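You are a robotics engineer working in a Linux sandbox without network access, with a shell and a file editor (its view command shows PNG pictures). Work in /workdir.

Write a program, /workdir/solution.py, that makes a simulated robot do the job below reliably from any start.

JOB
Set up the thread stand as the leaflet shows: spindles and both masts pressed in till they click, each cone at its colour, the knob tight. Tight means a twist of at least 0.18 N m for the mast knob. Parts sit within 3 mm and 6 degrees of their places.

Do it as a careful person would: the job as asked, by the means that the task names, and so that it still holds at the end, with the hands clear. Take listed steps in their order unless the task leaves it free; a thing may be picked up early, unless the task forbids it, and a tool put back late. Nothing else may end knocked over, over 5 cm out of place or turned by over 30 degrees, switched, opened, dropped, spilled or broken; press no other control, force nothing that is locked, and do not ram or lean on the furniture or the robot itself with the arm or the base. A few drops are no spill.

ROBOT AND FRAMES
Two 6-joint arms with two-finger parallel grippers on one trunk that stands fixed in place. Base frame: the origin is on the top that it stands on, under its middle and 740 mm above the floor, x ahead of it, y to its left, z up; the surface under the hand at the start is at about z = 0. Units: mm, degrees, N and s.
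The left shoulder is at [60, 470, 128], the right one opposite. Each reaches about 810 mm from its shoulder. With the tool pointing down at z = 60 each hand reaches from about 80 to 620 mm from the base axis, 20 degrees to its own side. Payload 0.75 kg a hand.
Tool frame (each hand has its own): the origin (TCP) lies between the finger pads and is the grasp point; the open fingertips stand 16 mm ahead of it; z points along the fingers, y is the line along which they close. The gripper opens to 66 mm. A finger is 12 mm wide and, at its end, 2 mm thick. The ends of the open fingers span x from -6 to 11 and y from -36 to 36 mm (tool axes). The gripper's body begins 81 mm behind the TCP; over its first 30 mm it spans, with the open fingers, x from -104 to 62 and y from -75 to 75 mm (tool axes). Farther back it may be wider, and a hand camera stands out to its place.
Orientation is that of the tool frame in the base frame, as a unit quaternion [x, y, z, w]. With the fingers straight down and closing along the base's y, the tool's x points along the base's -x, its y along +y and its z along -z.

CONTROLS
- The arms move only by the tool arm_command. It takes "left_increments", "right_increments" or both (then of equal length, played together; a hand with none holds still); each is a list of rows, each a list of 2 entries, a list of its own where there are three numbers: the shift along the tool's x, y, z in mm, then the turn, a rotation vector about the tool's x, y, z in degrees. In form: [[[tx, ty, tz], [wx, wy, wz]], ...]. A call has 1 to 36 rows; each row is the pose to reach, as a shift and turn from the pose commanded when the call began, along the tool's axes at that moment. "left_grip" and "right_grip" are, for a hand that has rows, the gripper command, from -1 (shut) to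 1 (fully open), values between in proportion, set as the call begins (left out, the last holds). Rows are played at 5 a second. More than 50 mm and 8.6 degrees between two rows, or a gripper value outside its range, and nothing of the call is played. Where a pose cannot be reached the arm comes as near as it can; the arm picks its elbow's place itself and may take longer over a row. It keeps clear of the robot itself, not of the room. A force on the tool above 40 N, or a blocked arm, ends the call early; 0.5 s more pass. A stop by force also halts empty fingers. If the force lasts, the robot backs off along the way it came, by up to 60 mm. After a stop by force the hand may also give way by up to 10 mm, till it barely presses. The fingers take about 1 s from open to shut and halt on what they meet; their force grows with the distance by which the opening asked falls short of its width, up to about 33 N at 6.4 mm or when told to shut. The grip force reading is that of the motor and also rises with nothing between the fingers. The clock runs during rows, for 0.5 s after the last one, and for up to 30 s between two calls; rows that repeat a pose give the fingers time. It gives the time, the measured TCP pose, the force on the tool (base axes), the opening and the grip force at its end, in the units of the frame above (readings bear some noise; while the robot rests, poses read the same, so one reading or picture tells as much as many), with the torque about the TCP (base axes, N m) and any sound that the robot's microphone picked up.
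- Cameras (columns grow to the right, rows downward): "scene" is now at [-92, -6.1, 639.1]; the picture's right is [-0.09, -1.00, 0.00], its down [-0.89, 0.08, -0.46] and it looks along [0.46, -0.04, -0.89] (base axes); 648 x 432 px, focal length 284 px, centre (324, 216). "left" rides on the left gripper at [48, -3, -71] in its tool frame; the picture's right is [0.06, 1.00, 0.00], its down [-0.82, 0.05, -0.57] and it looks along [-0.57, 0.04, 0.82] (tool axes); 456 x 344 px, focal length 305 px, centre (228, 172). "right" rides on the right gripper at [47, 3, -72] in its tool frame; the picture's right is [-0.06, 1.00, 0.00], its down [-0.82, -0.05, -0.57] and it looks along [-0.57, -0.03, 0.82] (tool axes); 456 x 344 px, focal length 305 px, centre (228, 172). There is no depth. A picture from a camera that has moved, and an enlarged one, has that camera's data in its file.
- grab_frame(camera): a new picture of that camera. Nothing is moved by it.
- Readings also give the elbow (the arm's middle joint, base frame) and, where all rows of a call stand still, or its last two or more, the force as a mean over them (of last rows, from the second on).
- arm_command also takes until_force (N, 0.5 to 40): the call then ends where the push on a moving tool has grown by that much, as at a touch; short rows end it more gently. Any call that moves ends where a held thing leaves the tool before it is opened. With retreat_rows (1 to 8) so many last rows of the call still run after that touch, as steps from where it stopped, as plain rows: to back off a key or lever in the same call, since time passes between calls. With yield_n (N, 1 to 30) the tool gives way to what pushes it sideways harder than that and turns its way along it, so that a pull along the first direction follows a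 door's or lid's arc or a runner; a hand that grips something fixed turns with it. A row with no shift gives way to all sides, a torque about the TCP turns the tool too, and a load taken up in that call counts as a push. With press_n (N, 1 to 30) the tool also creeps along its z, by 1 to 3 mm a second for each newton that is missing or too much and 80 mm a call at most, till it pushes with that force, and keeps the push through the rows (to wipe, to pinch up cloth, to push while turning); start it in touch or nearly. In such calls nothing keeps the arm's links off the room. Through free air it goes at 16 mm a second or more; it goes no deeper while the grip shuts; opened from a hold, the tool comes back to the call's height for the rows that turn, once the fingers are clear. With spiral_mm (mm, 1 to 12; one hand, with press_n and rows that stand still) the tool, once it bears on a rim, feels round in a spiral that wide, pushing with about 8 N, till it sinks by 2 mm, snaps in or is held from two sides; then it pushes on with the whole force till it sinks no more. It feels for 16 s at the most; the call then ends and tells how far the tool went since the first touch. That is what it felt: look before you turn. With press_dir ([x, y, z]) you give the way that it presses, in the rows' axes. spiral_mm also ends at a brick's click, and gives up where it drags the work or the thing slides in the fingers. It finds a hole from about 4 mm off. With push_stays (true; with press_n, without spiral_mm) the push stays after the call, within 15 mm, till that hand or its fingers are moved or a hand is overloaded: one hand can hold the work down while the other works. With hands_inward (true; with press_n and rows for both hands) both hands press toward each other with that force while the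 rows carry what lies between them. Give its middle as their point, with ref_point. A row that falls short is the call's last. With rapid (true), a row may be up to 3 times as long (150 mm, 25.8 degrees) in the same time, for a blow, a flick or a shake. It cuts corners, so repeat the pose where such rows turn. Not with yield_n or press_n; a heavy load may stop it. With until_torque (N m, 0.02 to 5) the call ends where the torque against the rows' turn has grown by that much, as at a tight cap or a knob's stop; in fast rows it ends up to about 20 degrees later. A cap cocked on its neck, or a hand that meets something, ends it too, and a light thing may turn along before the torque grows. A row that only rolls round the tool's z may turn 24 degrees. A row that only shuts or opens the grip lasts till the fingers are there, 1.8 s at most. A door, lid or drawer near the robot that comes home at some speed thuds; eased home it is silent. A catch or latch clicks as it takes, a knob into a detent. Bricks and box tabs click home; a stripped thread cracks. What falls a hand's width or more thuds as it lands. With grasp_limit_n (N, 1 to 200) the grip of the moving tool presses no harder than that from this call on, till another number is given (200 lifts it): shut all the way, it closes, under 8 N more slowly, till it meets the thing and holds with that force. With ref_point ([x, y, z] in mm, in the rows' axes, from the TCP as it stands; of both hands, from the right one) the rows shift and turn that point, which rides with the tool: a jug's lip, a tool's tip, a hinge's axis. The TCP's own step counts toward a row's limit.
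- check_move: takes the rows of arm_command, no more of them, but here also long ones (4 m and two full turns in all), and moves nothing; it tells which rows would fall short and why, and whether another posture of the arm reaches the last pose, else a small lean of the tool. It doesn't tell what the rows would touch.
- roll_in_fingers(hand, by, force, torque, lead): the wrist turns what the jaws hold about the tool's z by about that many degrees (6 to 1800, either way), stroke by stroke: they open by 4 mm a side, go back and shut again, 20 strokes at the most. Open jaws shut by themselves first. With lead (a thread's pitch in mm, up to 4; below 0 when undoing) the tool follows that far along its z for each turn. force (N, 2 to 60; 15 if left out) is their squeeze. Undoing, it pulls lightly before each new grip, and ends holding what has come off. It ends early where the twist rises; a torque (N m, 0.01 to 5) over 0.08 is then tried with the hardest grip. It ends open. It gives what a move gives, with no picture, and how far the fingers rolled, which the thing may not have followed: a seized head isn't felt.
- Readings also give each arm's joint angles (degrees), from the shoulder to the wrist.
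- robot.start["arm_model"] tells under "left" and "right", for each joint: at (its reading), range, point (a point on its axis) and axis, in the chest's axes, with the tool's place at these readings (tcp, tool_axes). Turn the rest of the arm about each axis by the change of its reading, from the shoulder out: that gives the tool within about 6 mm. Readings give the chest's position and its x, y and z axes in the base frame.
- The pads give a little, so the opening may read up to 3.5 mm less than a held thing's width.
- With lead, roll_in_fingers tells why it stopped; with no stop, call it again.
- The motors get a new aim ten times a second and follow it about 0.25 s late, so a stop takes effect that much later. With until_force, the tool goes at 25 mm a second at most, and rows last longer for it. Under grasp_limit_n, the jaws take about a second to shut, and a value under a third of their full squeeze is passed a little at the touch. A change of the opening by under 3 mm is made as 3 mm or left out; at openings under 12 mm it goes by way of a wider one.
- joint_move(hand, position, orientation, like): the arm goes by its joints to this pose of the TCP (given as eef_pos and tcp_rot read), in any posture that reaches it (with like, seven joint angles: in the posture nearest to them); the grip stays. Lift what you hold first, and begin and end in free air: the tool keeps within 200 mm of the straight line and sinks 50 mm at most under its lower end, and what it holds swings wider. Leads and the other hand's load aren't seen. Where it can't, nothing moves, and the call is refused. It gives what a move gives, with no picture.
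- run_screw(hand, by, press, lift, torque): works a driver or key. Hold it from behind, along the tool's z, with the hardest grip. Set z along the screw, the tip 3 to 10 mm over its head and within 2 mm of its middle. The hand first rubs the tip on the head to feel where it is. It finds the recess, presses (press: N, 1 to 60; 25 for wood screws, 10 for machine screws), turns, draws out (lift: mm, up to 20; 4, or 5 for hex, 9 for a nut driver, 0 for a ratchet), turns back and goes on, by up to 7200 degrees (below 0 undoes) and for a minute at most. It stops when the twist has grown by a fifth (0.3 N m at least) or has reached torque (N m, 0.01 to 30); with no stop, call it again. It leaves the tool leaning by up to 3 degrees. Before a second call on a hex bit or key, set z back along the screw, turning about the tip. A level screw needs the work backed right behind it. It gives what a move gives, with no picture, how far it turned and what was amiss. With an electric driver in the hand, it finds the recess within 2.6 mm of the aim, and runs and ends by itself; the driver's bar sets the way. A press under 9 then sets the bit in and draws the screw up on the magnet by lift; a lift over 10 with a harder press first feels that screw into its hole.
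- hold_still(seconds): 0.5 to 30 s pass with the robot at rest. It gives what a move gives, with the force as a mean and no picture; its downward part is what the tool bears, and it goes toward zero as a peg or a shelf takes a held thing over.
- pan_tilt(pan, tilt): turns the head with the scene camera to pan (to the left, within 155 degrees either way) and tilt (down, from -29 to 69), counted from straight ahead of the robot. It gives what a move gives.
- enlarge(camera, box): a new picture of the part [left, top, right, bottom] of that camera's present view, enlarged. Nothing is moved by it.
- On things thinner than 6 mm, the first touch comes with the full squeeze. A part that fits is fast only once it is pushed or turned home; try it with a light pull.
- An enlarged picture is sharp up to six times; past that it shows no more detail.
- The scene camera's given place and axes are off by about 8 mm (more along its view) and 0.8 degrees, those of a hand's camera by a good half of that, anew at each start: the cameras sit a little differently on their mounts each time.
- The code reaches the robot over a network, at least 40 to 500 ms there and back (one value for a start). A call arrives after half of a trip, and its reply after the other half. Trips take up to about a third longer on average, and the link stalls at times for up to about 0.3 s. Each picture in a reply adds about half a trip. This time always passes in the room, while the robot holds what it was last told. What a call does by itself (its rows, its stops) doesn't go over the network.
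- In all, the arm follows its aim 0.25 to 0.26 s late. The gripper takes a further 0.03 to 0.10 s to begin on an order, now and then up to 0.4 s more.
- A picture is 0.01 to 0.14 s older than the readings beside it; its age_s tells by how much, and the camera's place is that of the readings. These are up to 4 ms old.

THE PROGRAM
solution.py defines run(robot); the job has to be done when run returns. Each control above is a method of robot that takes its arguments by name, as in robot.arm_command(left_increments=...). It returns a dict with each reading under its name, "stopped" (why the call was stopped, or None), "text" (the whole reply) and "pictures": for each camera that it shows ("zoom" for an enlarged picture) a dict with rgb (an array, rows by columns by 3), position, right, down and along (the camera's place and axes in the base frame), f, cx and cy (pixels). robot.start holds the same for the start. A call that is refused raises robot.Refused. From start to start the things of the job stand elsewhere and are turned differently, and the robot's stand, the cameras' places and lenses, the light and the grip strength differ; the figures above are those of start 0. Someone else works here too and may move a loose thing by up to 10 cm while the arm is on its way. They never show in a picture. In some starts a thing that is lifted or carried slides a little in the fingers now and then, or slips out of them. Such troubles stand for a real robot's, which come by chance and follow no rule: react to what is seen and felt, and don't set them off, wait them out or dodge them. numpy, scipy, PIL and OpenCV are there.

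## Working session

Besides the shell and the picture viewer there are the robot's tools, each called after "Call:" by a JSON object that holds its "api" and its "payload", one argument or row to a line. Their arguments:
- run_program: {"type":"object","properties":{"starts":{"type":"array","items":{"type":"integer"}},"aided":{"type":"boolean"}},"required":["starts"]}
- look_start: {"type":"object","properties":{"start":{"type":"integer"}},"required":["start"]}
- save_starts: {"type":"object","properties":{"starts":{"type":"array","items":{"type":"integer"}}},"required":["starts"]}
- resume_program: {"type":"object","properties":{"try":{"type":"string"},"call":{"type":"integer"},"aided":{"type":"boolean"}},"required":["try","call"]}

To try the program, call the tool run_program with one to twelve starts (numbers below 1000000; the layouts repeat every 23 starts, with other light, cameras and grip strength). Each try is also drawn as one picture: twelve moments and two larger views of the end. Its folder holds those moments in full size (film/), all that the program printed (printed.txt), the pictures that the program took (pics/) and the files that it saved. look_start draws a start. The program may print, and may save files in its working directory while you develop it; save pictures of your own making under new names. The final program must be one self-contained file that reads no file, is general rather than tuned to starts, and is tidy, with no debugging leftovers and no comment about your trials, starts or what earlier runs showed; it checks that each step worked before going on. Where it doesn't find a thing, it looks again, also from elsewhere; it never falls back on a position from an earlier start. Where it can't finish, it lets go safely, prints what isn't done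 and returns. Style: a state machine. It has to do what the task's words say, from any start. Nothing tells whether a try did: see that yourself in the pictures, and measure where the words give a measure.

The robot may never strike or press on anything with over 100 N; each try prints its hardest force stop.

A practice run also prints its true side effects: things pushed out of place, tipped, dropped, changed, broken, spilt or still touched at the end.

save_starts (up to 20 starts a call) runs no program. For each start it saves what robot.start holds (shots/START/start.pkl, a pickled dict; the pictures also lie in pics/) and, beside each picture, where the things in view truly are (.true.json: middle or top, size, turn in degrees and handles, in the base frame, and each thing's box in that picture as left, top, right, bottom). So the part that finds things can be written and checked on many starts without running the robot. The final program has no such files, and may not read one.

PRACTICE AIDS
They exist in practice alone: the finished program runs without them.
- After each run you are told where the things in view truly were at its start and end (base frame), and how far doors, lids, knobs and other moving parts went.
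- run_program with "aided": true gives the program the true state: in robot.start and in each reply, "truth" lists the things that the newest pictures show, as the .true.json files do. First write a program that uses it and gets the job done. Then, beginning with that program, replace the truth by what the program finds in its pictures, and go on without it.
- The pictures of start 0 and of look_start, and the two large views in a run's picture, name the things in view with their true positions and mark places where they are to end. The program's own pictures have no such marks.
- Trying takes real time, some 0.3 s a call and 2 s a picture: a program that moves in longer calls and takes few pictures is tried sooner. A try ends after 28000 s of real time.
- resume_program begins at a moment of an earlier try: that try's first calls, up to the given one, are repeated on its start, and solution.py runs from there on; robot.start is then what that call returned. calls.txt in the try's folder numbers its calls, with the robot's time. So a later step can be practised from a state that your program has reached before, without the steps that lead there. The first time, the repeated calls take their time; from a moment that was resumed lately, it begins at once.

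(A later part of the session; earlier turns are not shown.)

Call:
{"api": "run_program", "payload": {
  "starts": [152,153,154,155,156,157,158,159,160,161,162,163]
}}

```text
start 152: the program ran to its end; ended at 1392 s after 585 calls; force stops 0; side effects: none; picture: runs/053_start152/film.png
truly, at the start (base frame, mm): thread stand base middle [434.0, -5.0, 20.0], turned 174.0 degrees; cone holder middle [84.0, -329.0, 16.0], turned -56.0 degrees; overlock cone middle [292.0, 140.0, 48.0], turned -24.0 degrees; cone holder middle [238.0, -264.0, 16.0], turned -150.0 degrees; overlock cone middle [280.0, 265.0, 48.0], turned 12.0 degrees; cone holder middle [48.0, -178.0, 16.0], turned 87.0 degrees; overlock cone middle [307.0, 393.0, 48.0], turned -91.0 degrees; cone holder middle [269.0, -145.0, 16.0], turned 114.0 degrees; overlock cone middle [114.0, 342.0, 48.0], turned -97.0 degrees; thread guide bar middle [188.0, -14.0, 7.0], turned -91.0 degrees; spindle middle [351.0, -187.0, 59.0], turned -62.0 degrees; spindle middle [368.0, -221.0, 59.0], turned -62.0 degrees; spindle middle [386.0, -254.0, 59.0], turned -62.0 degrees; spindle middle [403.0, -288.0, 59.0], turned -62.0 degrees; lower mast middle [422.0, -324.0, 83.0], turned -62.0 degrees; mast extension middle [331.0, -420.0, 58.0], turned -78.0 degrees
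truly, at the end (base frame, mm): thread stand base middle [267.0, -75.0, 20.0], turned -168.0 degrees; cone holder middle [126.0, -109.0, 39.0], turned 60.0 degrees; overlock cone middle [411.0, -49.0, 75.0], turned -87.0 degrees; overlock cone middle [326.0, -68.0, 75.0], turned 39.0 degrees; cone holder middle [326.0, -67.0, 39.0], turned 54.0 degrees; overlock cone middle [209.0, -91.0, 75.0], turned -94.0 degrees; cone holder middle [208.0, -91.0, 39.0], turned 96.0 degrees; overlock cone middle [126.0, -110.0, 75.0], turned 4.0 degrees; thread guide bar middle [268.0, -79.0, 248.0], turned -168.0 degrees; lower mast middle [268.0, -79.0, 90.0], turned 12.0 degrees; mast extension middle [268.0, -79.0, 209.0], turned 11.0 degrees; mast knob middle [268.0, -79.0, 264.0], turned 28.0 degrees; leaflet middle [491.0, 300.0, 133.0], turned -85.0 degrees; spindle block middle [387.0, -257.0, 13.0], turned -63.0 degrees
The thread stand is set up.

start 153: the program ran to its end; ended at 1066 s after 559 calls; force stops 0; side effects: none; picture: runs/053_start153/film.png
truly, at the start (base frame, mm): thread stand base middle [350.0, 52.0, 20.0], turned -90.0 degrees; cone holder middle [560.0, -91.0, 16.0], turned -152.0 degrees; overlock cone middle [347.0, 336.0, 48.0], turned -83.0 degrees; cone holder middle [331.0, -212.0, 16.0], turned 44.0 degrees; overlock cone middle [191.0, 249.0, 48.0], turned -32.0 degrees; cone holder middle [22.0, -218.0, 16.0], turned 47.0 degrees; overlock cone middle [257.0, 348.0, 48.0], turned -163.0 degrees; cone holder middle [315.0, -481.0, 16.0], turned -147.0 degrees; overlock cone middle [238.0, 511.0, 48.0], turned 124.0 degrees; thread guide bar middle [149.0, 34.0, 7.0], turned -66.0 degrees; spindle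 middle [410.0, -197.0, 59.0], turned -88.0 degrees; spindle middle [412.0, -235.0, 59.0], turned -88.0 degrees; spindle middle [413.0, -273.0, 59.0], turned -88.0 degrees; spindle middle [415.0, -311.0, 59.0], turned -88.0 degrees; lower mast middle [416.0, -351.0, 83.0], turned -88.0 degrees; mast extension middle [359.0, -339.0, 58.0], turned -57.0 degrees
truly, at the end (base frame, mm): thread stand base middle [184.0, -43.0, 20.0], turned -127.0 degrees; overlock cone middle [274.0, 72.0, 75.0], turned -119.0 degrees; overlock cone middle [221.0, 2.0, 75.0], turned -39.0 degrees; cone holder middle [222.0, 3.0, 39.0], turned 24.0 degrees; overlock cone middle [152.0, -94.0, 75.0], turned -140.0 degrees; overlock cone middle [100.0, -160.0, 75.0], turned 176.0 degrees; thread guide bar middle [187.0, -45.0, 248.0], turned -126.0 degrees; spindle middle [273.0, 71.0, 56.0], turned -111.0 degrees; lower mast middle [187.0, -45.0, 90.0], turned -37.0 degrees; mast extension middle [187.0, -45.0, 209.0], turned -36.0 degrees; mast knob middle [187.0, -45.0, 264.0], turned -76.0 degrees; spindle block middle [413.0, -275.0, 13.0], turned -88.0 degrees; leaflet middle [620.0, 221.0, 133.0], turned -103.0 degrees
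haul: the right arm was stopped: stopped in row 4 (right hand): the held thing left the tool; the commanded pose is now the measured one
The thread stand is set up.

start 154: the program ran to its end; ended at 1117 s after 553 calls; force stops 0; side effects: none; picture: runs/053_start154/film.png
truly, at the start (base frame, mm): thread stand base middle [329.0, 25.0, 20.0], turned -99.0 degrees; cone holder middle [123.0, -28.0, 16.0], turned 155.0 degrees; overlock cone middle [308.0, 311.0, 48.0], turned 180.0 degrees; cone holder middle [524.0, -375.0, 16.0], turned 86.0 degrees; overlock cone middle [102.0, 177.0, 48.0], turned 177.0 degrees; cone holder middle [111.0, 76.0, 16.0], turned 150.0 degrees; overlock cone middle [402.0, 341.0, 48.0], turned 86.0 degrees; cone holder middle [462.0, -228.0, 16.0], turned -84.0 degrees; overlock cone middle [134.0, 278.0, 48.0], turned -164.0 degrees; thread guide bar middle [223.0, 19.0, 7.0], turned -91.0 degrees; spindle middle [350.0, -225.0, 59.0], turned -94.0 degrees; spindle middle [348.0, -263.0, 59.0], turned -94.0 degrees; spindle middle [345.0, -300.0, 59.0], turned -94.0 degrees; spindle middle [343.0, -338.0, 59.0], turned -94.0 degrees; lower mast middle [340.0, -378.0, 83.0], turned -94.0 degrees; mast extension middle [274.0, -252.0, 58.0], turned -58.0 degrees
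truly, at the end (base frame, mm): thread stand base middle [223.0, -76.0, 20.0], turned -118.0 degrees; overlock cone middle [295.0, 51.0, 75.0], turned 152.0 degrees; overlock cone middle [256.0, -24.0, 75.0], turned -167.0 degrees; overlock cone middle [199.0, -132.0, 75.0], turned 72.0 degrees; overlock cone middle [159.0, -207.0, 75.0], turned -88.0 degrees; thread guide bar middle [226.0, -77.0, 248.0], turned 62.0 degrees; spindle middle [294.0, 51.0, 56.0], turned -117.0 degrees; lower mast middle [226.0, -77.0, 90.0], turned -28.0 degrees; mast extension middle [226.0, -77.0, 209.0], turned -28.0 degrees; mast knob middle [226.0, -77.0, 264.0], turned -125.0 degrees; spindle block middle [343.0, -304.0, 13.0], turned -93.0 degrees; leaflet middle [596.0, 257.0, 133.0], turned -97.0 degrees
haul: the right arm was stopped: stopped in row 4 (right hand): the held thing left the tool; the commanded pose is now the measured one
The thread stand is set up.

start 155: the program ran to its end; ended at 1345 s after 615 calls; force stops 0; side effects: none; picture: runs/053_start155/film.png
truly, at the start (base frame, mm): thread stand base middle [340.0, 28.0, 20.0], turned -88.0 degrees; cone holder middle [84.0, -248.0, 16.0], turned 55.0 degrees; overlock cone middle [404.0, 321.0, 48.0], turned -75.0 degrees; cone holder middle [475.0, -333.0, 16.0], turned -117.0 degrees; overlock cone middle [194.0, 303.0, 48.0], turned 71.0 degrees; cone holder middle [486.0, -10.0, 16.0], turned -83.0 degrees; overlock cone middle [299.0, 293.0, 48.0], turned -79.0 degrees; cone holder middle [219.0, -406.0, 16.0], turned -21.0 degrees; overlock cone middle [386.0, 447.0, 48.0], turned -71.0 degrees; thread guide bar middle [141.0, 89.0, 7.0], turned -74.0 degrees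; spindle middle [387.0, -202.0, 59.0], turned -92.0 degrees; spindle middle [386.0, -240.0, 59.0], turned -92.0 degrees; spindle middle [385.0, -278.0, 59.0], turned -92.0 degrees; spindle middle [384.0, -316.0, 59.0], turned -92.0 degrees; lower mast middle [383.0, -356.0, 83.0], turned -92.0 degrees; mast extension middle [343.0, -409.0, 58.0], turned -99.0 degrees
truly, at the end (base frame, mm): thread stand base middle [279.0, -125.0, 20.0], turned -95.0 degrees; cone holder middle [288.0, -65.0, 39.0], turned -60.0 degrees; overlock cone middle [294.0, 20.0, 75.0], turned -110.0 degrees; overlock cone middle [289.0, -64.0, 75.0], turned 138.0 degrees; overlock cone middle [277.0, -186.0, 75.0], turned -54.0 degrees; cone holder middle [271.0, -270.0, 39.0], turned -147.0 degrees; overlock cone middle [272.0, -270.0, 75.0], turned 131.0 degrees; thread guide bar middle [283.0, -125.0, 248.0], turned -95.0 degrees; spindle middle [295.0, 19.0, 56.0], turned -20.0 degrees; lower mast middle [282.0, -125.0, 90.0], turned -95.0 degrees; mast extension middle [282.0, -125.0, 209.0], turned -95.0 degrees; mast knob middle [282.0, -125.0, 264.0], turned 21.0 degrees; spindle block middle [384.0, -281.0, 13.0], turned -92.0 degrees; leaflet middle [613.0, 378.0, 133.0], turned -100.0 degrees
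pick: the cone holder is not where it was
The thread stand is set up.

start 156: the program ran to its end; ended at 1180 s after 555 calls; force stops 0; side effects: none; picture: runs/053_start156/film.png
truly, at the start (base frame, mm): thread stand base middle [527.0, 12.0, 20.0], turned 177.0 degrees; cone holder middle [529.0, -198.0, 16.0], turned -85.0 degrees; overlock cone middle [440.0, 313.0, 48.0], turned -169.0 degrees; cone holder middle [164.0, -302.0, 16.0], turned 126.0 degrees; overlock cone middle [293.0, 301.0, 48.0], turned -55.0 degrees; cone holder middle [524.0, -402.0, 16.0], turned 131.0 degrees; overlock cone middle [406.0, 417.0, 48.0], turned 50.0 degrees; cone holder middle [321.0, -410.0, 16.0], turned -106.0 degrees; overlock cone middle [287.0, 481.0, 48.0], turned 96.0 degrees; thread guide bar middle [320.0, -136.0, 7.0], turned -178.0 degrees; spindle middle [390.0, -229.0, 59.0], turned -85.0 degrees; spindle middle [393.0, -266.0, 59.0], turned -85.0 degrees; spindle middle [397.0, -304.0, 59.0], turned -85.0 degrees; spindle middle [400.0, -342.0, 59.0], turned -85.0 degrees; lower mast middle [404.0, -382.0, 83.0], turned -85.0 degrees; mast extension middle [326.0, -337.0, 58.0], turned -63.0 degrees
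truly, at the end (base frame, mm): thread stand base middle [240.0, -90.0, 20.0], turned -164.0 degrees; overlock cone middle [381.0, -55.0, 75.0], turned 131.0 degrees; cone holder middle [381.0, -55.0, 39.0], turned 20.0 degrees; overlock cone middle [299.0, -79.0, 75.0], turned -130.0 degrees; cone holder middle [101.0, -134.0, 39.0], turned -152.0 degrees; overlock cone middle [184.0, -112.0, 75.0], turned -10.0 degrees; overlock cone middle [100.0, -133.0, 75.0], turned -84.0 degrees; thread guide bar middle [241.0, -93.0, 248.0], turned -164.0 degrees; lower mast middle [241.0, -94.0, 90.0], turned -74.0 degrees; mast extension middle [241.0, -94.0, 209.0], turned 16.0 degrees; mast knob middle [241.0, -94.0, 264.0], turned 65.0 degrees; spindle block middle [394.0, -308.0, 13.0], turned -84.0 degrees; leaflet middle [617.0, 349.0, 133.0], turned -85.0 degrees
The thread stand is set up.

start 157: the program ran to its end; ended at 1199 s after 578 calls; force stops 0; side effects: none; picture: runs/053_start157/film.png
truly, at the start (base frame, mm): thread stand base middle [523.0, 18.0, 20.0], turned 5.0 degrees; cone holder middle [143.0, -228.0, 16.0], turned -28.0 degrees; overlock cone middle [350.0, 232.0, 48.0], turned -101.0 degrees; cone holder middle [532.0, -106.0, 16.0], turned 24.0 degrees; overlock cone middle [240.0, 254.0, 48.0], turned -72.0 degrees; cone holder middle [350.0, -147.0, 16.0], turned 155.0 degrees; overlock cone middle [374.0, 398.0, 48.0], turned 20.0 degrees; cone holder middle [354.0, -362.0, 16.0], turned 91.0 degrees; overlock cone middle [202.0, 466.0, 48.0], turned -111.0 degrees; thread guide bar middle [181.0, 55.0, 7.0], turned -122.0 degrees; spindle middle [516.0, -189.0, 59.0], turned -79.0 degrees; spindle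 middle [523.0, -226.0, 59.0], turned -79.0 degrees; spindle middle [531.0, -263.0, 59.0], turned -79.0 degrees; spindle middle [538.0, -300.0, 59.0], turned -79.0 degrees; lower mast middle [546.0, -340.0, 83.0], turned -79.0 degrees; mast extension middle [443.0, -275.0, 58.0], turned -87.0 degrees
truly, at the end (base frame, mm): thread stand base middle [237.0, -87.0, 20.0], turned 18.0 degrees; overlock cone middle [97.0, -129.0, 75.0], turned -144.0 degrees; overlock cone middle [180.0, -103.0, 75.0], turned -70.0 degrees; cone holder middle [374.0, -41.0, 39.0], turned 172.0 degrees; overlock cone middle [293.0, -67.0, 75.0], turned -20.0 degrees; overlock cone middle [375.0, -42.0, 75.0], turned 46.0 degrees; thread guide bar middle [236.0, -84.0, 248.0], turned 17.0 degrees; lower mast middle [236.0, -84.0, 90.0], turned 18.0 degrees; mast extension middle [236.0, -84.0, 209.0], turned -73.0 degrees; mast knob middle [236.0, -84.0, 264.0], turned -170.0 degrees; leaflet middle [605.0, 381.0, 133.0], turned -72.0 degrees; spindle block middle [527.0, -267.0, 13.0], turned -76.0 degrees
pick: the purple cone is not where it was
The thread stand is set up.

start 158: the program ran to its end; ended at 1095 s after 575 calls; force stops 0; side effects: none; picture: runs/053_start158/film.png
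truly, at the start (base frame, mm): thread stand base middle [348.0, 42.0, 20.0], turned -87.0 degrees; cone holder middle [125.0, -71.0, 16.0], turned 176.0 degrees; overlock cone middle [326.0, 345.0, 48.0], turned -165.0 degrees; cone holder middle [103.0, -273.0, 16.0], turned 153.0 degrees; overlock cone middle [97.0, 269.0, 48.0], turned -166.0 degrees; cone holder middle [184.0, -159.0, 16.0], turned 77.0 degrees; overlock cone middle [355.0, 450.0, 48.0], turned 91.0 degrees; cone holder middle [512.0, -84.0, 16.0], turned 157.0 degrees; overlock cone middle [259.0, 480.0, 48.0], turned 4.0 degrees; thread guide bar middle [232.0, 60.0, 7.0], turned -89.0 degrees; spindle middle [398.0, -214.0, 59.0], turned -55.0 degrees; spindle middle [419.0, -245.0, 59.0], turned -55.0 degrees; spindle middle [441.0, -277.0, 59.0], turned -55.0 degrees; spindle middle [463.0, -308.0, 59.0], turned -55.0 degrees; lower mast middle [486.0, -341.0, 83.0], turned -55.0 degrees; mast extension middle [268.0, -294.0, 58.0], turned -87.0 degrees
truly, at the end (base frame, mm): thread stand base middle [225.0, -58.0, 20.0], turned -84.0 degrees; overlock cone middle [214.0, 85.0, 75.0], turned 156.0 degrees; cone holder middle [235.0, -118.0, 39.0], turned 55.0 degrees; overlock cone middle [223.0, 2.0, 75.0], turned -130.0 degrees; overlock cone middle [236.0, -119.0, 75.0], turned -23.0 degrees; overlock cone middle [245.0, -203.0, 75.0], turned -139.0 degrees; thread guide bar middle [229.0, -57.0, 248.0], turned -84.0 degrees; spindle middle [213.0, 87.0, 56.0], turned 52.0 degrees; lower mast middle [229.0, -57.0, 90.0], turned 6.0 degrees; mast extension middle [229.0, -57.0, 209.0], turned -84.0 degrees; mast knob middle [229.0, -57.0, 264.0], turned -155.0 degrees; spindle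 block middle [439.0, -281.0, 13.0], turned -55.0 degrees; leaflet middle [621.0, 340.0, 133.0], turned -75.0 degrees
The thread stand is set up.

start 159: the program ran to its end; ended at 1162 s after 558 calls; force stops 0; side effects: none; picture: runs/053_start159/film.png
truly, at the start (base frame, mm): thread stand base middle [337.0, 19.0, 20.0], turned -95.0 degrees; cone holder middle [541.0, -21.0, 16.0], turned 67.0 degrees; overlock cone middle [413.0, 276.0, 48.0], turned 179.0 degrees; cone holder middle [101.0, -99.0, 16.0], turned -73.0 degrees; overlock cone middle [327.0, 301.0, 48.0], turned 72.0 degrees; cone holder middle [463.0, 29.0, 16.0], turned 75.0 degrees; overlock cone middle [403.0, 487.0, 48.0], turned 56.0 degrees; cone holder middle [366.0, -344.0, 16.0], turned -54.0 degrees; overlock cone middle [266.0, 491.0, 48.0], turned 101.0 degrees; thread guide bar middle [227.0, 33.0, 7.0], turned -90.0 degrees; spindle middle [584.0, -137.0, 59.0], turned -122.0 degrees; spindle middle [563.0, -169.0, 59.0], turned -122.0 degrees; spindle middle [543.0, -201.0, 59.0], turned -122.0 degrees; spindle middle [523.0, -234.0, 59.0], turned -122.0 degrees; lower mast middle [502.0, -268.0, 83.0], turned -122.0 degrees; mast extension middle [426.0, -248.0, 58.0], turned -62.0 degrees
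truly, at the end (base frame, mm): thread stand base middle [298.0, -148.0, 20.0], turned -95.0 degrees; cone holder middle [288.0, -292.0, 39.0], turned 122.0 degrees; overlock cone middle [315.0, -3.0, 75.0], turned 143.0 degrees; cone holder middle [315.0, -3.0, 39.0], turned -92.0 degrees; overlock cone middle [308.0, -89.0, 75.0], turned 7.0 degrees; overlock cone middle [296.0, -209.0, 75.0], turned -54.0 degrees; cone holder middle [307.0, -88.0, 39.0], turned -59.0 degrees; overlock cone middle [289.0, -292.0, 75.0], turned -39.0 degrees; thread guide bar middle [301.0, -148.0, 248.0], turned -96.0 degrees; lower mast middle [301.0, -148.0, 90.0], turned -95.0 degrees; mast extension middle [301.0, -148.0, 209.0], turned -5.0 degrees; mast knob middle [301.0, -148.0, 264.0], turned 12.0 degrees; leaflet middle [629.0, 367.0, 133.0], turned -77.0 degrees; spindle block middle [545.0, -204.0, 13.0], turned -121.0 degrees
pick: the cone holder is not where it was
The thread stand is set up.

start 160: the program ran to its end; ended at 1104 s after 583 calls; force stops 0; side effects: none; picture: runs/053_start160/film.png
truly, at the start (base frame, mm): thread stand base middle [357.0, 36.0, 20.0], turned -96.0 degrees; cone holder middle [481.0, -36.0, 16.0], turned -12.0 degrees; overlock cone middle [433.0, 313.0, 48.0], turned -38.0 degrees; cone holder middle [161.0, -330.0, 16.0], turned -1.0 degrees; overlock cone middle [168.0, 290.0, 48.0], turned 119.0 degrees; cone holder middle [161.0, -179.0, 16.0], turned 166.0 degrees; overlock cone middle [328.0, 300.0, 48.0], turned 93.0 degrees; cone holder middle [504.0, -339.0, 16.0], turned -119.0 degrees; overlock cone middle [187.0, 408.0, 48.0], turned 140.0 degrees; thread guide bar middle [228.0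, 73.0, 7.0], turned -100.0 degrees; spindle middle [382.0, -229.0, 59.0], turned -84.0 degrees; spindle middle [386.0, -267.0, 59.0], turned -84.0 degrees; spindle middle [390.0, -305.0, 59.0], turned -84.0 degrees; spindle middle [395.0, -343.0, 59.0], turned -84.0 degrees; lower mast middle [399.0, -382.0, 83.0], turned -84.0 degrees; mast extension middle [248.0, -232.0, 58.0], turned -116.0 degrees
truly, at the end (base frame, mm): thread stand base middle [285.0, -120.0, 20.0], turned -109.0 degrees; cone holder middle [308.0, -64.0, 39.0], turned -60.0 degrees; overlock cone middle [336.0, 18.0, 75.0], turned -71.0 degrees; overlock cone middle [308.0, -64.0, 75.0], turned -154.0 degrees; overlock cone middle [268.0, -179.0, 75.0], turned 105.0 degrees; overlock cone middle [243.0, -257.0, 75.0], turned 137.0 degrees; thread guide bar middle [289.0, -121.0, 248.0], turned -109.0 degrees; spindle middle [335.0, 17.0, 56.0], turned -125.0 degrees; spindle middle [242.0, -258.0, 56.0], turned -47.0 degrees; lower mast middle [289.0, -121.0, 90.0], turned -19.0 degrees; mast extension middle [289.0, -121.0, 209.0], turned -108.0 degrees; mast knob middle [289.0, -121.0, 264.0], turned 123.0 degrees; spindle block middle [388.0, -308.0, 13.0], turned -83.0 degrees; leaflet middle [638.0, 233.0, 133.0], turned -79.0 degrees
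pick: the cone holder is not where it was
The thread stand is set up.

start 161: the program ran to its end; ended at 1029 s after 549 calls; force stops 0; side effects: none; picture: runs/053_start161/film.png
truly, at the start (base frame, mm): thread stand base middle [294.0, -5.0, 20.0], turned -90.0 degrees; cone holder middle [444.0, -402.0, 16.0], turned 111.0 degrees; overlock cone middle [271.0, 283.0, 48.0], turned -175.0 degrees; cone holder middle [156.0, -182.0, 16.0], turned -148.0 degrees; overlock cone middle [40.0, 164.0, 48.0], turned -158.0 degrees; cone holder middle [509.0, -138.0, 16.0], turned 128.0 degrees; overlock cone middle [347.0, 401.0, 48.0], turned -19.0 degrees; cone holder middle [261.0, -520.0, 16.0], turned 113.0 degrees; overlock cone middle [163.0, 339.0, 48.0], turned -9.0 degrees; thread guide bar middle [175.0, 41.0, 7.0], turned 85.0 degrees; spindle middle [370.0, -265.0, 59.0], turned -100.0 degrees; spindle middle [363.0, -302.0, 59.0], turned -100.0 degrees; spindle middle [356.0, -340.0, 59.0], turned -100.0 degrees; spindle middle [349.0, -377.0, 59.0], turned -100.0 degrees; lower mast middle [342.0, -416.0, 83.0], turned -100.0 degrees; mast extension middle [240.0, -306.0, 58.0], turned -77.0 degrees
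truly, at the end (base frame, mm): thread stand base middle [275.0, -78.0, 20.0], turned -101.0 degrees; overlock cone middle [306.0, 64.0, 75.0], turned 176.0 degrees; overlock cone middle [292.0, -21.0, 75.0], turned -49.0 degrees; cone holder middle [290.0, -20.0, 39.0], turned 162.0 degrees; overlock cone middle [270.0, -139.0, 75.0], turned -15.0 degrees; cone holder middle [252.0, -221.0, 39.0], turned 134.0 degrees; overlock cone middle [252.0, -220.0, 75.0], turned -4.0 degrees; thread guide bar middle [279.0, -79.0, 248.0], turned 79.0 degrees; spindle middle [305.0, 64.0, 56.0], turned 4.0 degrees; lower mast middle [279.0, -79.0, 90.0], turned -11.0 degrees; mast extension middle [279.0, -79.0, 209.0], turned -101.0 degrees; mast knob middle [279.0, -79.0, 264.0], turned -21.0 degrees; spindle block middle [356.0, -342.0, 13.0], turned -100.0 degrees; leaflet middle [576.0, 204.0, 133.0], turned -80.0 degrees
The thread stand is set up.

start 162: the program ran to its end; ended at 1041 s after 562 calls; force stops 0; side effects: none; picture: runs/053_start162/film.png
truly, at the start (base frame, mm): thread stand base middle [430.0, 27.0, 20.0], turned -5.0 degrees; cone holder middle [549.0, -408.0, 16.0], turned 143.0 degrees; overlock cone middle [242.0, 154.0, 48.0], turned 76.0 degrees; cone holder middle [180.0, -302.0, 16.0], turned 70.0 degrees; overlock cone middle [118.0, 193.0, 48.0], turned 169.0 degrees; cone holder middle [322.0, -496.0, 16.0], turned 118.0 degrees; overlock cone middle [389.0, 362.0, 48.0], turned -151.0 degrees; cone holder middle [506.0, -292.0, 16.0], turned 53.0 degrees; overlock cone middle [239.0, 420.0, 48.0], turned 155.0 degrees; thread guide bar middle [293.0, -71.0, 7.0], turned 178.0 degrees; spindle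 middle [389.0, -192.0, 59.0], turned -89.0 degrees; spindle middle [390.0, -230.0, 59.0], turned -89.0 degrees; spindle middle [390.0, -268.0, 59.0], turned -89.0 degrees; spindle middle [391.0, -306.0, 59.0], turned -89.0 degrees; lower mast middle [392.0, -346.0, 83.0], turned -89.0 degrees; mast extension middle [311.0, -284.0, 58.0], turned -72.0 degrees
truly, at the end (base frame, mm): thread stand base middle [233.0, -93.0, 20.0], turned 18.0 degrees; overlock cone middle [95.0, -135.0, 75.0], turned 21.0 degrees; cone holder middle [370.0, -45.0, 39.0], turned 74.0 degrees; overlock cone middle [175.0, -109.0, 75.0], turned -142.0 degrees; overlock cone middle [289.0, -71.0, 75.0], turned 168.0 degrees; overlock cone middle [370.0, -45.0, 75.0], turned -36.0 degrees; thread guide bar middle [232.0, -90.0, 248.0], turned -161.0 degrees; lower mast middle [232.0, -90.0, 90.0], turned -72.0 degrees; mast extension middle [232.0, -90.0, 209.0], turned -71.0 degrees; mast knob middle [232.0, -90.0, 264.0], turned -71.0 degrees; spindle block middle [389.0, -271.0, 13.0], turned -89.0 degrees; leaflet middle [606.0, 346.0, 133.0], turned -99.0 degrees
pick: the yellow cone is not where it was
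The thread stand is set up.

start 163: the program ran to its end; ended at 1182 s after 607 calls; force stops 0; side effects: none; picture: runs/053_start163/film.png
truly, at the start (base frame, mm): thread stand base middle [343.0, 31.0, 20.0], turned -91.0 degrees; cone holder middle [392.0, -355.0, 16.0], turned -105.0 degrees; overlock cone middle [385.0, 315.0, 48.0], turned -83.0 degrees; cone holder middle [458.0, -460.0, 16.0], turned 153.0 degrees; overlock cone middle [291.0, 288.0, 48.0], turned -74.0 degrees; cone holder middle [484.0, 6.0, 16.0], turned -91.0 degrees; overlock cone middle [387.0, 406.0, 48.0], turned 93.0 degrees; cone holder middle [240.0, -169.0, 16.0], turned 98.0 degrees; overlock cone middle [297.0, 487.0, 48.0], turned 175.0 degrees; thread guide bar middle [170.0, 85.0, 7.0], turned -59.0 degrees; spindle middle [480.0, -203.0, 59.0], turned -78.0 degrees; spindle middle [488.0, -240.0, 59.0], turned -78.0 degrees; spindle middle [495.0, -277.0, 59.0], turned -78.0 degrees; spindle middle [503.0, -314.0, 59.0], turned -78.0 degrees; lower mast middle [511.0, -354.0, 83.0], turned -78.0 degrees; mast extension middle [309.0, -390.0, 58.0], turned -106.0 degrees
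truly, at the end (base frame, mm): thread stand base middle [328.0, -125.0, 20.0], turned -80.0 degrees; cone holder middle [342.0, -184.0, 39.0], turned -140.0 degrees; overlock cone middle [304.0, 17.0, 75.0], turned -109.0 degrees; cone holder middle [357.0, -267.0, 39.0], turned -168.0 degrees; overlock cone middle [321.0, -67.0, 75.0], turned -22.0 degrees; overlock cone middle [342.0, -184.0, 75.0], turned 89.0 degrees; overlock cone middle [358.0, -267.0, 75.0], turned 65.0 degrees; thread guide bar middle [331.0, -124.0, 248.0], turned -80.0 degrees; lower mast middle [331.0, -125.0, 90.0], turned -80.0 degrees; mast extension middle [331.0, -125.0, 209.0], turned -80.0 degrees; mast knob middle [331.0, -125.0, 264.0], turned -92.0 degrees; leaflet middle [591.0, 269.0, 133.0], turned -96.0 degrees; spindle block middle [495.0, -279.0, 13.0], turned -78.0 degrees
place: the left arm was stopped: stopped in row 5 (left hand): the held thing left the tool; the commanded pose is now the measured one
pick: the teal cone is not where it was
The thread stand is set up.
```

```bash
cd /workdir; cat src/a_core.py src/b_fit.py
```

```text
"""Sets up the overlock thread stand as its leaflet shows.

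The program finds the parts with the scene camera, calibrates both arms on the stand's
base, slides the base to where the arms can work on it, and fits the parts in the
leaflet's order. Lengths are in mm and angles in radians; poses are 4 x 4 matrices.
"""
import functools
import itertools
from dataclasses import dataclass

import cv2
import numpy as np
from scipy.spatial.transform import Rotation

DEG = np.pi / 180
UP = np.array([0.0, 0.0, 1.0])
HANDS = ("left", "right")
np.set_printoptions(precision=2, suppress=True, linewidth=170)  #DEV
LOG = open("log.txt", "w") if __name__ != "offline" else None  #DEV
def log(*a): print(*a, file=LOG, flush=True)  #DEV


class Setback(Exception):
    """A step did not work; the state machine looks again and has another go."""


# ---------------------------------------------------------------- geometry

def turn(rotvec):
    return cv2.Rodrigues(np.array(rotvec, float))[0]


def rotvec(R):
    return Rotation.from_matrix(R[:3, :3]).as_rotvec()


def rot_z(a):
    c, s = np.cos(a), np.sin(a)
    return np.array([[c, -s, 0], [s, c, 0], [0, 0, 1]])


def rot_y(a):
    c, s = np.cos(a), np.sin(a)
    return np.array([[c, 0, s], [0, 1, 0], [-s, 0, c]])


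def pose(p=(0, 0, 0), R=np.eye(3)):
    T = np.eye(4)
    T[:3, :3], T[:3, 3] = R, p
    return T


def flat(x, y, yaw=0.0, z=0.0):
    return pose((x, y, z), rot_z(yaw))


def inv(T):
    return pose(-T[:3, :3].T @ T[:3, 3], T[:3, :3].T)


def apply(T, points):
    return np.asarray(points, float) @ T[:3, :3].T + T[:3, 3]


def shifted(T, by):
    return pose(by) @ T


def nudge(x):
    """The pose of a shift x[:3] and a rotation vector x[3:]."""
    return pose(x[:3], turn(x[3:]))


def twist(T):
    return np.r_[T[:3, 3], rotvec(T)]


def yaw_of(T):
    return np.arctan2(T[1, 0], T[0, 0])


def lean_of(T):
    return np.arccos(np.clip(T[2, 2], -1, 1))


def wrap(a, period=2 * np.pi):
    return (a + period / 2) % period - period / 2


def norm(v):
    return np.linalg.norm(v, axis=-1)


def gap(A, B):
    """Distance between two poses, seen from above."""
    return norm(A[:2, 3] - B[:2, 3])


def effort(A, B):
    """The length of a move, with a degree of turn counted as 4 mm."""
    cosine = np.clip((np.sum(A[:3, :3] * B[:3, :3]) - 1) / 2, -1, 1)
    return max(norm(A[:3, 3] - B[:3, 3]), 4 * np.arccos(cosine) / DEG)


def between(A, B, shares):
    turned = rotvec(inv(A) @ B)
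    return [pose(A[:3, 3] + s * (B[:3, 3] - A[:3, 3]), A[:3, :3] @ turn(s * turned)) for s in shares]


def straight(A, B, step):
    """Poses on the straight way from A to B, slowing down at both ends."""
    n = int(1.5 * effort(A, B) / step) + 1
    return between(A, B, (1 - np.cos(np.pi * np.arange(1, n + 1) / n)) / 2)


def tool_down(p, heading, tilt=0.0):
    """The tool at p, its camera looking along heading, its fingers tilted that way."""
    return pose(p, rot_z(heading) @ rot_y(np.pi - tilt))


def heading_of(T):
    return np.arctan2(-T[0, 1], T[1, 1])


# ---------------------------------------------------------------- arm kinematics

SHOULDER = {"left": np.array([60.0, 470.0, 128.0]), "right": np.array([60.0, -470.0, 128.0])}
UPPER_ARM = np.array([59.55, 0.0, 300.0])
FOREARM, HAND = 300.0, 199.73
JOINT_LOW = np.array([-150, -70, 24, -120, 12, -163]) * DEG
JOINT_HIGH = np.array([150, 66, 168, 120, 120, 163]) * DEG


def links(hand, q):
    """Where the upper arm's corner, the elbow and the wrist are, and the tool's pose."""
    R = rot_z(q[0]) @ rot_y(q[1])
    corner = SHOULDER[hand] + R[:, 2] * UPPER_ARM[2]
    elbow = SHOULDER[hand] + R @ UPPER_ARM
    R = R @ rot_y(q[2])
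    wrist = elbow + R[:, 2] * FOREARM
    R = R @ rot_z(q[3]) @ rot_y(q[4]) @ rot_z(q[5])
    return corner, elbow, wrist, pose(wrist + R[:, 2] * HAND, R)


def forward(hand, q):
    return links(hand, q)[3]


def difference(T, S):
    """The shift and the turn from S to T, in the base's axes."""
    return np.r_[(T - S)[:3, 3], rotvec(T @ inv(S))]


def jacobian(hand, q):
    return np.transpose([difference(forward(hand, q + dq), forward(hand, q)) for dq in 1e-5 * np.eye(6)]) / 1e-5


def inverse(hand, T):
    """Joint angles for a tool pose, elbow up; None beyond the arm's reach."""
    w = T[:3, 3] - T[:3, 2] * HAND - SHOULDER[hand]
    upper, d = norm(UPPER_ARM), norm(w)
    if not 20 < d < upper + FOREARM:
        return None
    bend = np.arctan2(UPPER_ARM[0], UPPER_ARM[2])
    waist = np.arctan2(w[1], w[0])
    shoulder = (np.arctan2(norm(w[:2]), w[2]) - bend
                - np.arccos((upper ** 2 + d ** 2 - FOREARM ** 2) / (2 * upper * d)))
    elbow = np.pi + bend - np.arccos((upper ** 2 + FOREARM ** 2 - d ** 2) / (2 * upper * FOREARM))
    M = (rot_z(waist) @ rot_y(shoulder + elbow)).T @ T[:3, :3]
    return np.array([waist, shoulder, elbow, np.arctan2(M[1, 2], M[0, 2]),
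                     np.arccos(np.clip(M[2, 2], -1, 1)), np.arctan2(M[2, 1], -M[2, 0])])


def joint_room(q):
    """How far each joint is from the ends of its range, and the arm from folding onto itself."""
    folded = 0.22 * q[1] + q[2] + 0.3 * q[4] * np.cos(q[3])
    return np.r_[np.minimum(q - JOINT_LOW, JOINT_HIGH - q), 167 * DEG - folded]


def joint_margin(q):
    return -np.pi if q is None else joint_room(q).min()


def joint_friction(hand, q):
    """How far each joint sags under its aim, and how far it trails it when it moves."""
    _, elbow, wrist, T = links(hand, q)
    out = rot_z(q[0])[:, 0]
    reach = [(p - SHOULDER[hand]) @ out for p in (elbow, wrist, T[:3, 3])]
    load = np.dot(reach, [0.0091, 0.0084, 0.0029])
    sag = np.array([0, -0.1 - 0.174 * load, -0.33, 0, -0.4 * (reach[2] - reach[1]) / 300, 0])
    trail = np.array([0.09, 0.55 + 0.082 * abs(load), 0.42, 0.11, 0.21, 0.15])
    return sag * DEG, trail * DEG


# ---------------------------------------------------------------- fitting outlines to pictures

# What tells a thing's side of an edge from the other side, as weights on log R, G, B.
BRIGHT = np.ones(3) / 3
DARK = -BRIGHT
GREY = np.array([0.55, -1.95, 1.4])     # against the table's green and the rack's wood, lit or in shadow
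BLACK = GREY + 0.4 * DARK
SHINY = GREY + 0.7 * BRIGHT
RED = np.array([0.7, -0.7, 0.0])
ANY = np.zeros(3)

# Log red and log blue over green, less those of the table.
TABLE_CHROMA = np.float32([-0.24, -0.12])
COLOURS = {"table": (0, 0), "white": (0.2, 0.08), "black": (0.2, 0.08), "wood": (0.5, -0.2), "red": (1.0, 0.1),
           "orange": (0.8, -0.36), "teal": (-0.5, 0.17), "purple": (0.53, 0.7), "yellow": (0.3, -0.8)}
NEAREST_COLOUR = np.argmin([norm(np.dstack(np.mgrid[-64:64, -64:64]) / 50 - c) for c in COLOURS.values()], 0)


class View:
    """A picture, with the pose that its camera reported and the pose that it really had.

    cover holds for each pixel the height below which something else hides what is there.
    """

    def __init__(self, picture, camera):
        self.camera, self.rgb, self.f = camera, picture["rgb"], picture["f"]
        u, _, vt = np.linalg.svd(np.array([picture[k] for k in ("right", "down", "along")]).T)
        self.reported = self.pose = pose(picture["position"], u @ vt)
        self.centre = np.array([picture["cx"], picture["cy"]])
        self.size = np.array(self.rgb.shape[1::-1])
        self.cover = np.full(self.rgb.shape[:2], -np.inf, "f4")
        self.blurred = {}

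    def soft(self, sigma):
        if sigma not in self.blurred:
            self.blurred[sigma] = np.log(cv2.GaussianBlur(self.rgb.astype("f4"), (0, 0), sigma) + 30)
        return self.blurred[sigma]

    def pixels(self, in_camera):
        return in_camera[..., :2] / np.maximum(in_camera[..., 2:], 1) * self.f + self.centre

    def project(self, points):
        return self.pixels(apply(inv(self.pose), points))

    def rays(self, uv):
        xy = (np.asarray(uv, float) - self.centre) / self.f
        return np.concatenate([xy, np.ones_like(xy[..., :1])], -1) @ self.pose[:3, :3].T

    def on_plane(self, uv, z):
        """The points at height z that these pixels show."""
        rays = self.rays(uv)
        return self.pose[:3, 3] + rays * (z - self.pose[2, 3]) / np.minimum(rays[..., 2:], -1e-3)

    def at(self, image, uv):
        i = np.clip(uv, 0, self.size - 1).astype(int)
        return image[i[..., 1], i[..., 0]]

    def sees(self, uv, z):
        return ((uv > 3) & (uv < self.size - 3)).all(-1) & (z > self.at(self.cover, uv))

    def hide(self, points, top=np.inf, margin=2.5):
        """Covers what lies behind a convex body with these corners, up to the height top."""
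        c = apply(inv(self.pose), points)
        c = c[c[:, 2] > 15]
        if len(c) > 2:
            hull, mask = cv2.convexHull(self.pixels(c).astype("i4")), np.zeros(self.cover.shape, "u1")
            cv2.fillConvexPoly(mask, hull, 1)
            cv2.polylines(mask, [hull], True, 1, int(2 * margin * self.f / np.median(c[:, 2])) + 2)
            v, u = np.nonzero(mask)
            rays, middle = self.rays(np.c_[u, v]), points[:, :2].mean(0)
            away = max(norm(middle - self.pose[:2, 3]) - norm(points[:, :2] - middle).max(), 0)
            met = self.pose[2, 3] + away * rays[:, 2] / (norm(rays[:, :2]) + 1e-9)
            self.cover[v, u] = np.maximum(self.cover[v, u], np.minimum(met, top))

    def news(self, earlier=None):
        """The pixels near uncovered edges, but for those that an earlier view from the same place has too."""
        busy = self.cover == -np.inf
        for image in (self.soft(1.5), self.soft(1.5) - (earlier.soft(1.5) if earlier else 0)):
            slope = norm(np.dstack(np.gradient(image, axis=(0, 1))))
            busy &= slope > 3.5 * np.median(slope)
        return cv2.dilate((cv2.blur(busy.astype("f4"), (11, 11)) > 0.25).astype("u1"), np.ones((9, 9))) > 0

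    def sample(self, uv, sigma):
        return sample(self.soft(sigma), uv)

    def colours(self):
        """For each pixel, its place in COLOURS, judged against the table's green."""
        light = np.log(cv2.GaussianBlur(self.rgb.astype("f4"), (0, 0), 1.2) + 10)
        chroma = light[..., ::2] - light[..., 1:2]
        green = (chroma.mean(-1) < -0.12) & (np.abs(chroma[..., 0] - chroma[..., 1]) < 0.3)
        chroma -= np.median(chroma[green], 0) if green.sum() > 500 else TABLE_CHROMA
        steps = np.clip(chroma * 50 + 64.5, 0, 127).astype("u1")
        colours = NEAREST_COLOUR[steps[..., 0], steps[..., 1]]
        table, level = (colours == 0).astype("f4"), light.mean(-1)
        near = [cv2.blur(cv2.blur(a, (121, 121)), (121, 121)) for a in (level * table, table)]
        around = (near[0] + 0.01 * np.median(level)) / (near[1] + 0.01)
        colours[(colours == 1) & (level < around - 0.25)] = 2
        colours[(colours == 0) & (level < around - 0.55)] = 2
        return colours

    def shows(self, colour, points):
        """Which of these points are in view, and which of those have this colour."""
        c = apply(inv(self.pose), points)
        uv = self.pixels(c)
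        seen = self.sees(uv, np.asarray(points)[..., 2]) & (c[..., 2] > 20)
        return seen, seen & (self.at(self.colours, uv) == list(COLOURS).index(colour))


def sample(image, uv):
    points = (uv - 0.5).astype("f4").reshape(-1, 2)
    padded = np.pad(points, ((0, 256 - len(points) % 256), (0, 0))).reshape(-1, 256, 2)
    values = cv2.remap(image, padded, None, cv2.INTER_LINEAR, borderMode=cv2.BORDER_REPLICATE)
    return values.reshape((-1,) + image.shape[2:])[:len(points)].reshape(uv.shape[:-1] + image.shape[2:])


class Outline:
    """Points on the edges of a thing that can be seen from eye, in the thing's frame, as is up."""

    def __init__(self, eye, up):
        self.eye, self.up, self.rows = eye, up, []

    def add(self, points, along, outward, contrast, shown=True):
        rows = np.hstack(np.broadcast_arrays(points, along, outward, contrast))
        self.rows.append(rows[np.broadcast_to(shown, len(rows))])

    def line(self, a, b, outward, contrast, n):
        a, b = np.array(a, float), np.array(b, float)
        steps = (np.arange(n)[:, None] + 0.7) / (n + 0.4)
        self.add(a + (b - a) * steps, (b - a) / norm(b - a), outward, contrast)

    def ring(self, centre, radius, contrast, n, facing=(-2, 2)):
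        """A level circle, as far as its cosine towards the eye lies within facing."""
        a = np.arange(n) * 2 * np.pi / n
        out = np.c_[np.cos(a), np.sin(a), np.zeros(n)]
        points = np.add(centre, radius * out)
        cosine = ((self.eye - points) * out).sum(1) / norm(self.eye - points)
        self.add(points, np.cross(UP, out), out, contrast, (cosine > facing[0]) & (cosine < facing[1]))

    def flanks(self, r0, z0, r1, z1, contrast, n):
        """The two silhouette lines of a cone round the z axis."""
        cosine = (r0 + (r1 - r0) / (z1 - z0) * (self.eye[2] - z0)) / (norm(self.eye[:2]) + 1e-9)
        if abs(cosine) < 0.95:
            for side in (-1, 1):
                out = rot_z(np.arctan2(self.eye[1], self.eye[0]) + side * np.arccos(cosine))[:, 0]
                self.line(out * r0 + UP * z0, out * r1 + UP * z1, out, contrast, n)

    def rectangle(self, centre, half, contrast, spacing, near=True, far=True):
        """A level rectangle; near and far choose the sides that face the eye or face away."""
        for axis, side in itertools.product((0, 1), (-1, 1)):
            out, along = np.eye(3)[axis] * side, np.eye(3)[1 - axis] * half[1 - axis]
            middle = np.add(centre, out * half[axis])
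            if near if (self.eye - middle) @ out > 0 else far:
                n = max(3, round(2 * half[1 - axis] / spacing))
                self.line(middle - along, middle + along, out, contrast, n)

    def post(self, half, z0, z1, contrast, n):
        """The two silhouette edges of an upright square bar."""
        for sx, sy in itertools.product((-1, 1), (-1, 1)):
            if (self.eye[0] * sx > half) != (self.eye[1] * sy > half):
                out = np.array([sx, sy, 0.0])
                self.line(out * half + UP * z0, out * half + UP * z1, out, contrast, n)

    def silhouette(self, sections, contrast, spacing):
        """The border of a body that runs through these rings of corners, seen from any side."""
        ahead = sections.mean((0, 1)) - self.eye
        axes = np.linalg.svd(ahead[None])[2][1:].T

        def seen(points):
            return ((points - self.eye) @ axes / ((points - self.eye) @ ahead)[:, None] * (ahead @ ahead)).astype("f4")
        hulls = [corners[cv2.convexHull(seen(corners), returnPoints=False)[:, 0]]
                 for corners in np.concatenate([sections[:-1], sections[1:]], 1)]
        borders = [seen(hull) for hull in hulls]
        for hull, border in zip(hulls, borders):
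            ends = np.cumsum(norm(np.roll(border, -1, 0) - border))
            steps = np.arange(spacing / 2, ends[-1], spacing)
            i = np.searchsorted(ends, steps)
            along = (np.roll(hull, -1, 0) - hull)[i]
            points = hull[i] + along * (1 - (ends[i] - steps) / np.diff(ends, prepend=0)[i])[:, None]
            out = np.cross(along, points - self.eye)
            out *= (np.sign((out * (points - hull.mean(0))).sum(1)) / norm(out))[:, None]
            free = [all(cv2.pointPolygonTest(b, p, False) < 0 for b in borders) for p in seen(points + 0.7 * out).tolist()]
            self.add(points, along / norm(along)[:, None], out, contrast, np.array(free, bool))


def outline_in(view, shape, T):
    """A shape's edge points at pose T that the view shows: points, pixels, normals, contrasts."""
    M = inv(view.pose) @ T
    outline = Outline(inv(M)[:3, 3], T[2, :3])
    shape(outline)
    points, along, out, contrast = np.split(np.vstack(outline.rows), 4, axis=1)
    in_camera = apply(M, points)
    uv = view.pixels(in_camera)
    normal = (view.pixels(apply(M, points + 0.1 * along)) - uv)[:, ::-1] * [1, -1]
    normal /= norm(normal)[:, None] + 1e-9
    normal *= np.where(((view.pixels(apply(M, points + 0.1 * out)) - uv) * normal).sum(1) < 0, -1, 1)[:, None]
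    shown = view.sees(uv, apply(T, points)[:, 2]) & (in_camera[:, 2] > 20)
    return points[shown], uv[shown], normal[shown], contrast[shown]


def edge_strength(step, contrast):
    return np.where(contrast.any(-1), (step * contrast).sum(-1), 0.58 * norm(step))


def nearest_edges(view, uv, normal, contrast, reach):
    """How far along each normal the best edge lies, in pixels, and how strong it is."""
    step = 1.0 if reach <= 6 else 2.0 if reach <= 16 else 3.0
    t = np.arange(-np.ceil(reach / step) - 2, np.ceil(reach / step) + 3) * step
    across = (normal[:, ::-1] * [1, -1])[:, None, None] * (np.array([-1.5, 0, 1.5]) * step)[:, None]
    profile = view.sample(uv[:, None, None] + normal[:, None, None] * t[:, None, None] + across, 0.7 * step).mean(2)
    s = edge_strength(profile[:, :-2] - profile[:, 2:], contrast[:, None])
    middle, t = s[:, 1:-1], t[2:-2]
    peak = (middle >= s[:, :-2]) & (middle > s[:, 2:]) & (middle > 0)
    i = np.arange(len(uv))
    j = np.argmax(np.where(peak, np.sqrt(np.abs(middle)) * np.exp(-0.5 * (t / reach) ** 2), -1), 1)
    a, b, c = s[i, j], s[i, j + 1], s[i, j + 2]
    offset = t[j] + step * np.clip(0.5 * (a - c) / np.minimum(a - 2 * b + c, -1e-9), -0.5, 0.5)
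    return offset, np.where(peak[i, j], b, 0)


class Fit:
    """A shape's pose fitted to the edges in some views, starting from a guess.

    quality is the share of the outline in view that was found, faint edges counting less,
    count the number of points found, and information the inverse covariance of the pose.
    """

    def __init__(self, views, shape, guess, spread, reaches=(12, 8, 5, 3, 2, 2), faint=0.03):
        self.pose, self.quality, self.count, self.information = guess, 0.0, 0, np.zeros((6, 6))
        moved = np.zeros(6)
        for reach in reaches:
            rows = np.vstack([self.measure(view, shape, reach) for view in views])
            shown = len(rows)
            rows = rows[rows[:, 7] > faint]
            if len(rows) < 6:
                self.quality, self.count = 0.0, 0
                return
            J, offset, trust = rows[:, :6] @ spread, rows[:, 6], np.minimum(rows[:, 7] / (4 * faint), 1)
            step = np.zeros(6)
            for scale in np.maximum(reach / np.array([2, 3, 4, 5]), 0.5):
                weight = trust / (1 + ((offset - J @ step) / scale) ** 2) ** 2 / (2 * scale) ** 2
                step = np.linalg.solve(J.T @ (J * weight[:, None]) + np.eye(6), J.T @ (weight * offset) - moved)
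            moved += step
            self.pose = self.pose @ nudge(spread @ step)
            found = np.abs(offset - J @ step) < 0.6 * max(reach, 2)
            self.count, self.quality = int(found.sum()), np.sqrt(trust[found]).sum() / shown
            self.information = rows[:, :6].T @ (rows[:, :6] * weight[:, None])

    def measure(self, view, shape, reach):
        points, uv, normal, contrast = outline_in(view, shape, self.pose)
        if not len(points):
            return np.zeros((0, 8))
        M = inv(view.pose) @ self.pose
        c = apply(M, points)
        g = np.c_[normal, -(normal * c[:, :2]).sum(1) / c[:, 2]] * view.f / c[:, 2:] @ M[:3, :3]
        return np.c_[g, np.cross(points, g), np.transpose(nearest_edges(view, uv, normal, contrast, reach))]


def spread(shift, rise=0.0, lean=0.0, yaw=0.0, pivot=0.0):
    """How far a pose may be off in its own axes, leaning about a point at height pivot."""
    modes = np.diag(np.r_[np.broadcast_to(shift, 2), rise, np.broadcast_to(lean, 2), yaw].astype(float))
    modes[:3, 3:] = np.cross(UP * pivot, modes[3:, 3:].T).T
    return modes


def search(view, shape, T, spans, about=None, step=3.0, count=1, cap=0.25):
    """The poses near T at which a shape's outline meets the most edges, with their scores.

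    spans tells how far it may be shifted along and turned about the axes of the frame about.
    """
    about = T if about is None else about
    outline = outline_in(view, shape, T)
    points, uv, normal, contrast = (column[::len(column) // 130 + 1] for column in outline)
    if len(uv) < 8:
        return [(T, -1.0)]
    local, to_camera = apply(inv(about) @ T, points), inv(view.pose) @ about
    travels = np.array([np.median(norm(view.pixels(apply(to_camera @ nudge(x), local)) - uv)) for x in np.diag(spans)])
    while np.prod(2 * np.round(travels / step) + 1) > 12000:
        step *= 1.15
    steps = [np.arange(-n, n + 1) / max(n, 1) for n in np.round(travels / step)]
    nudges = np.array(list(itertools.product(*steps))) * spans
    moved = local @ Rotation.from_rotvec(-nudges[:, 3:]).as_matrix() + nudges[:, None, :3]
    at, half, sigma = view.pixels(apply(to_camera, moved)), normal * step * 0.8, round(0.7 * step, 1)
    strength = edge_strength(view.sample(at - half, sigma) - view.sample(at + half, sigma), contrast)
    scores = (np.clip(strength, -cap / 3, cap) * view.sees(at, apply(T, points)[:, 2])).mean(1) / cap
    best = []
    for _ in range(count):
        i = scores.argmax()
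        best.append((about @ nudge(nudges[i]) @ inv(about) @ T, scores[i]))
        scores[np.abs(((at - at[i]) * normal).sum(-1)).mean(1) < 1.5 * step] = -1
    return best


def locate(view, shape, guess, spans, loose, about=None):
    """The best fit of a shape, tried at the guess and at the likeliest poses within spans of it."""
    starts = [guess] + [T for T, _ in search(view, shape, guess, spans, about, count=4)]
    fits = [Fit([view], shape, T, loose, reaches=(6, 4, 3, 2, 2)) for T in starts]
    expected = 0.7 * len(outline_in(view, shape, guess)[0])
    for fit in fits:
        fit.quality *= min(1, (len(outline_in(view, shape, fit.pose)[0]) + 1) / (expected + 1))
    return max(fits, key=lambda fit: fit.quality - 0.002 * effort(fit.pose, guess))
```

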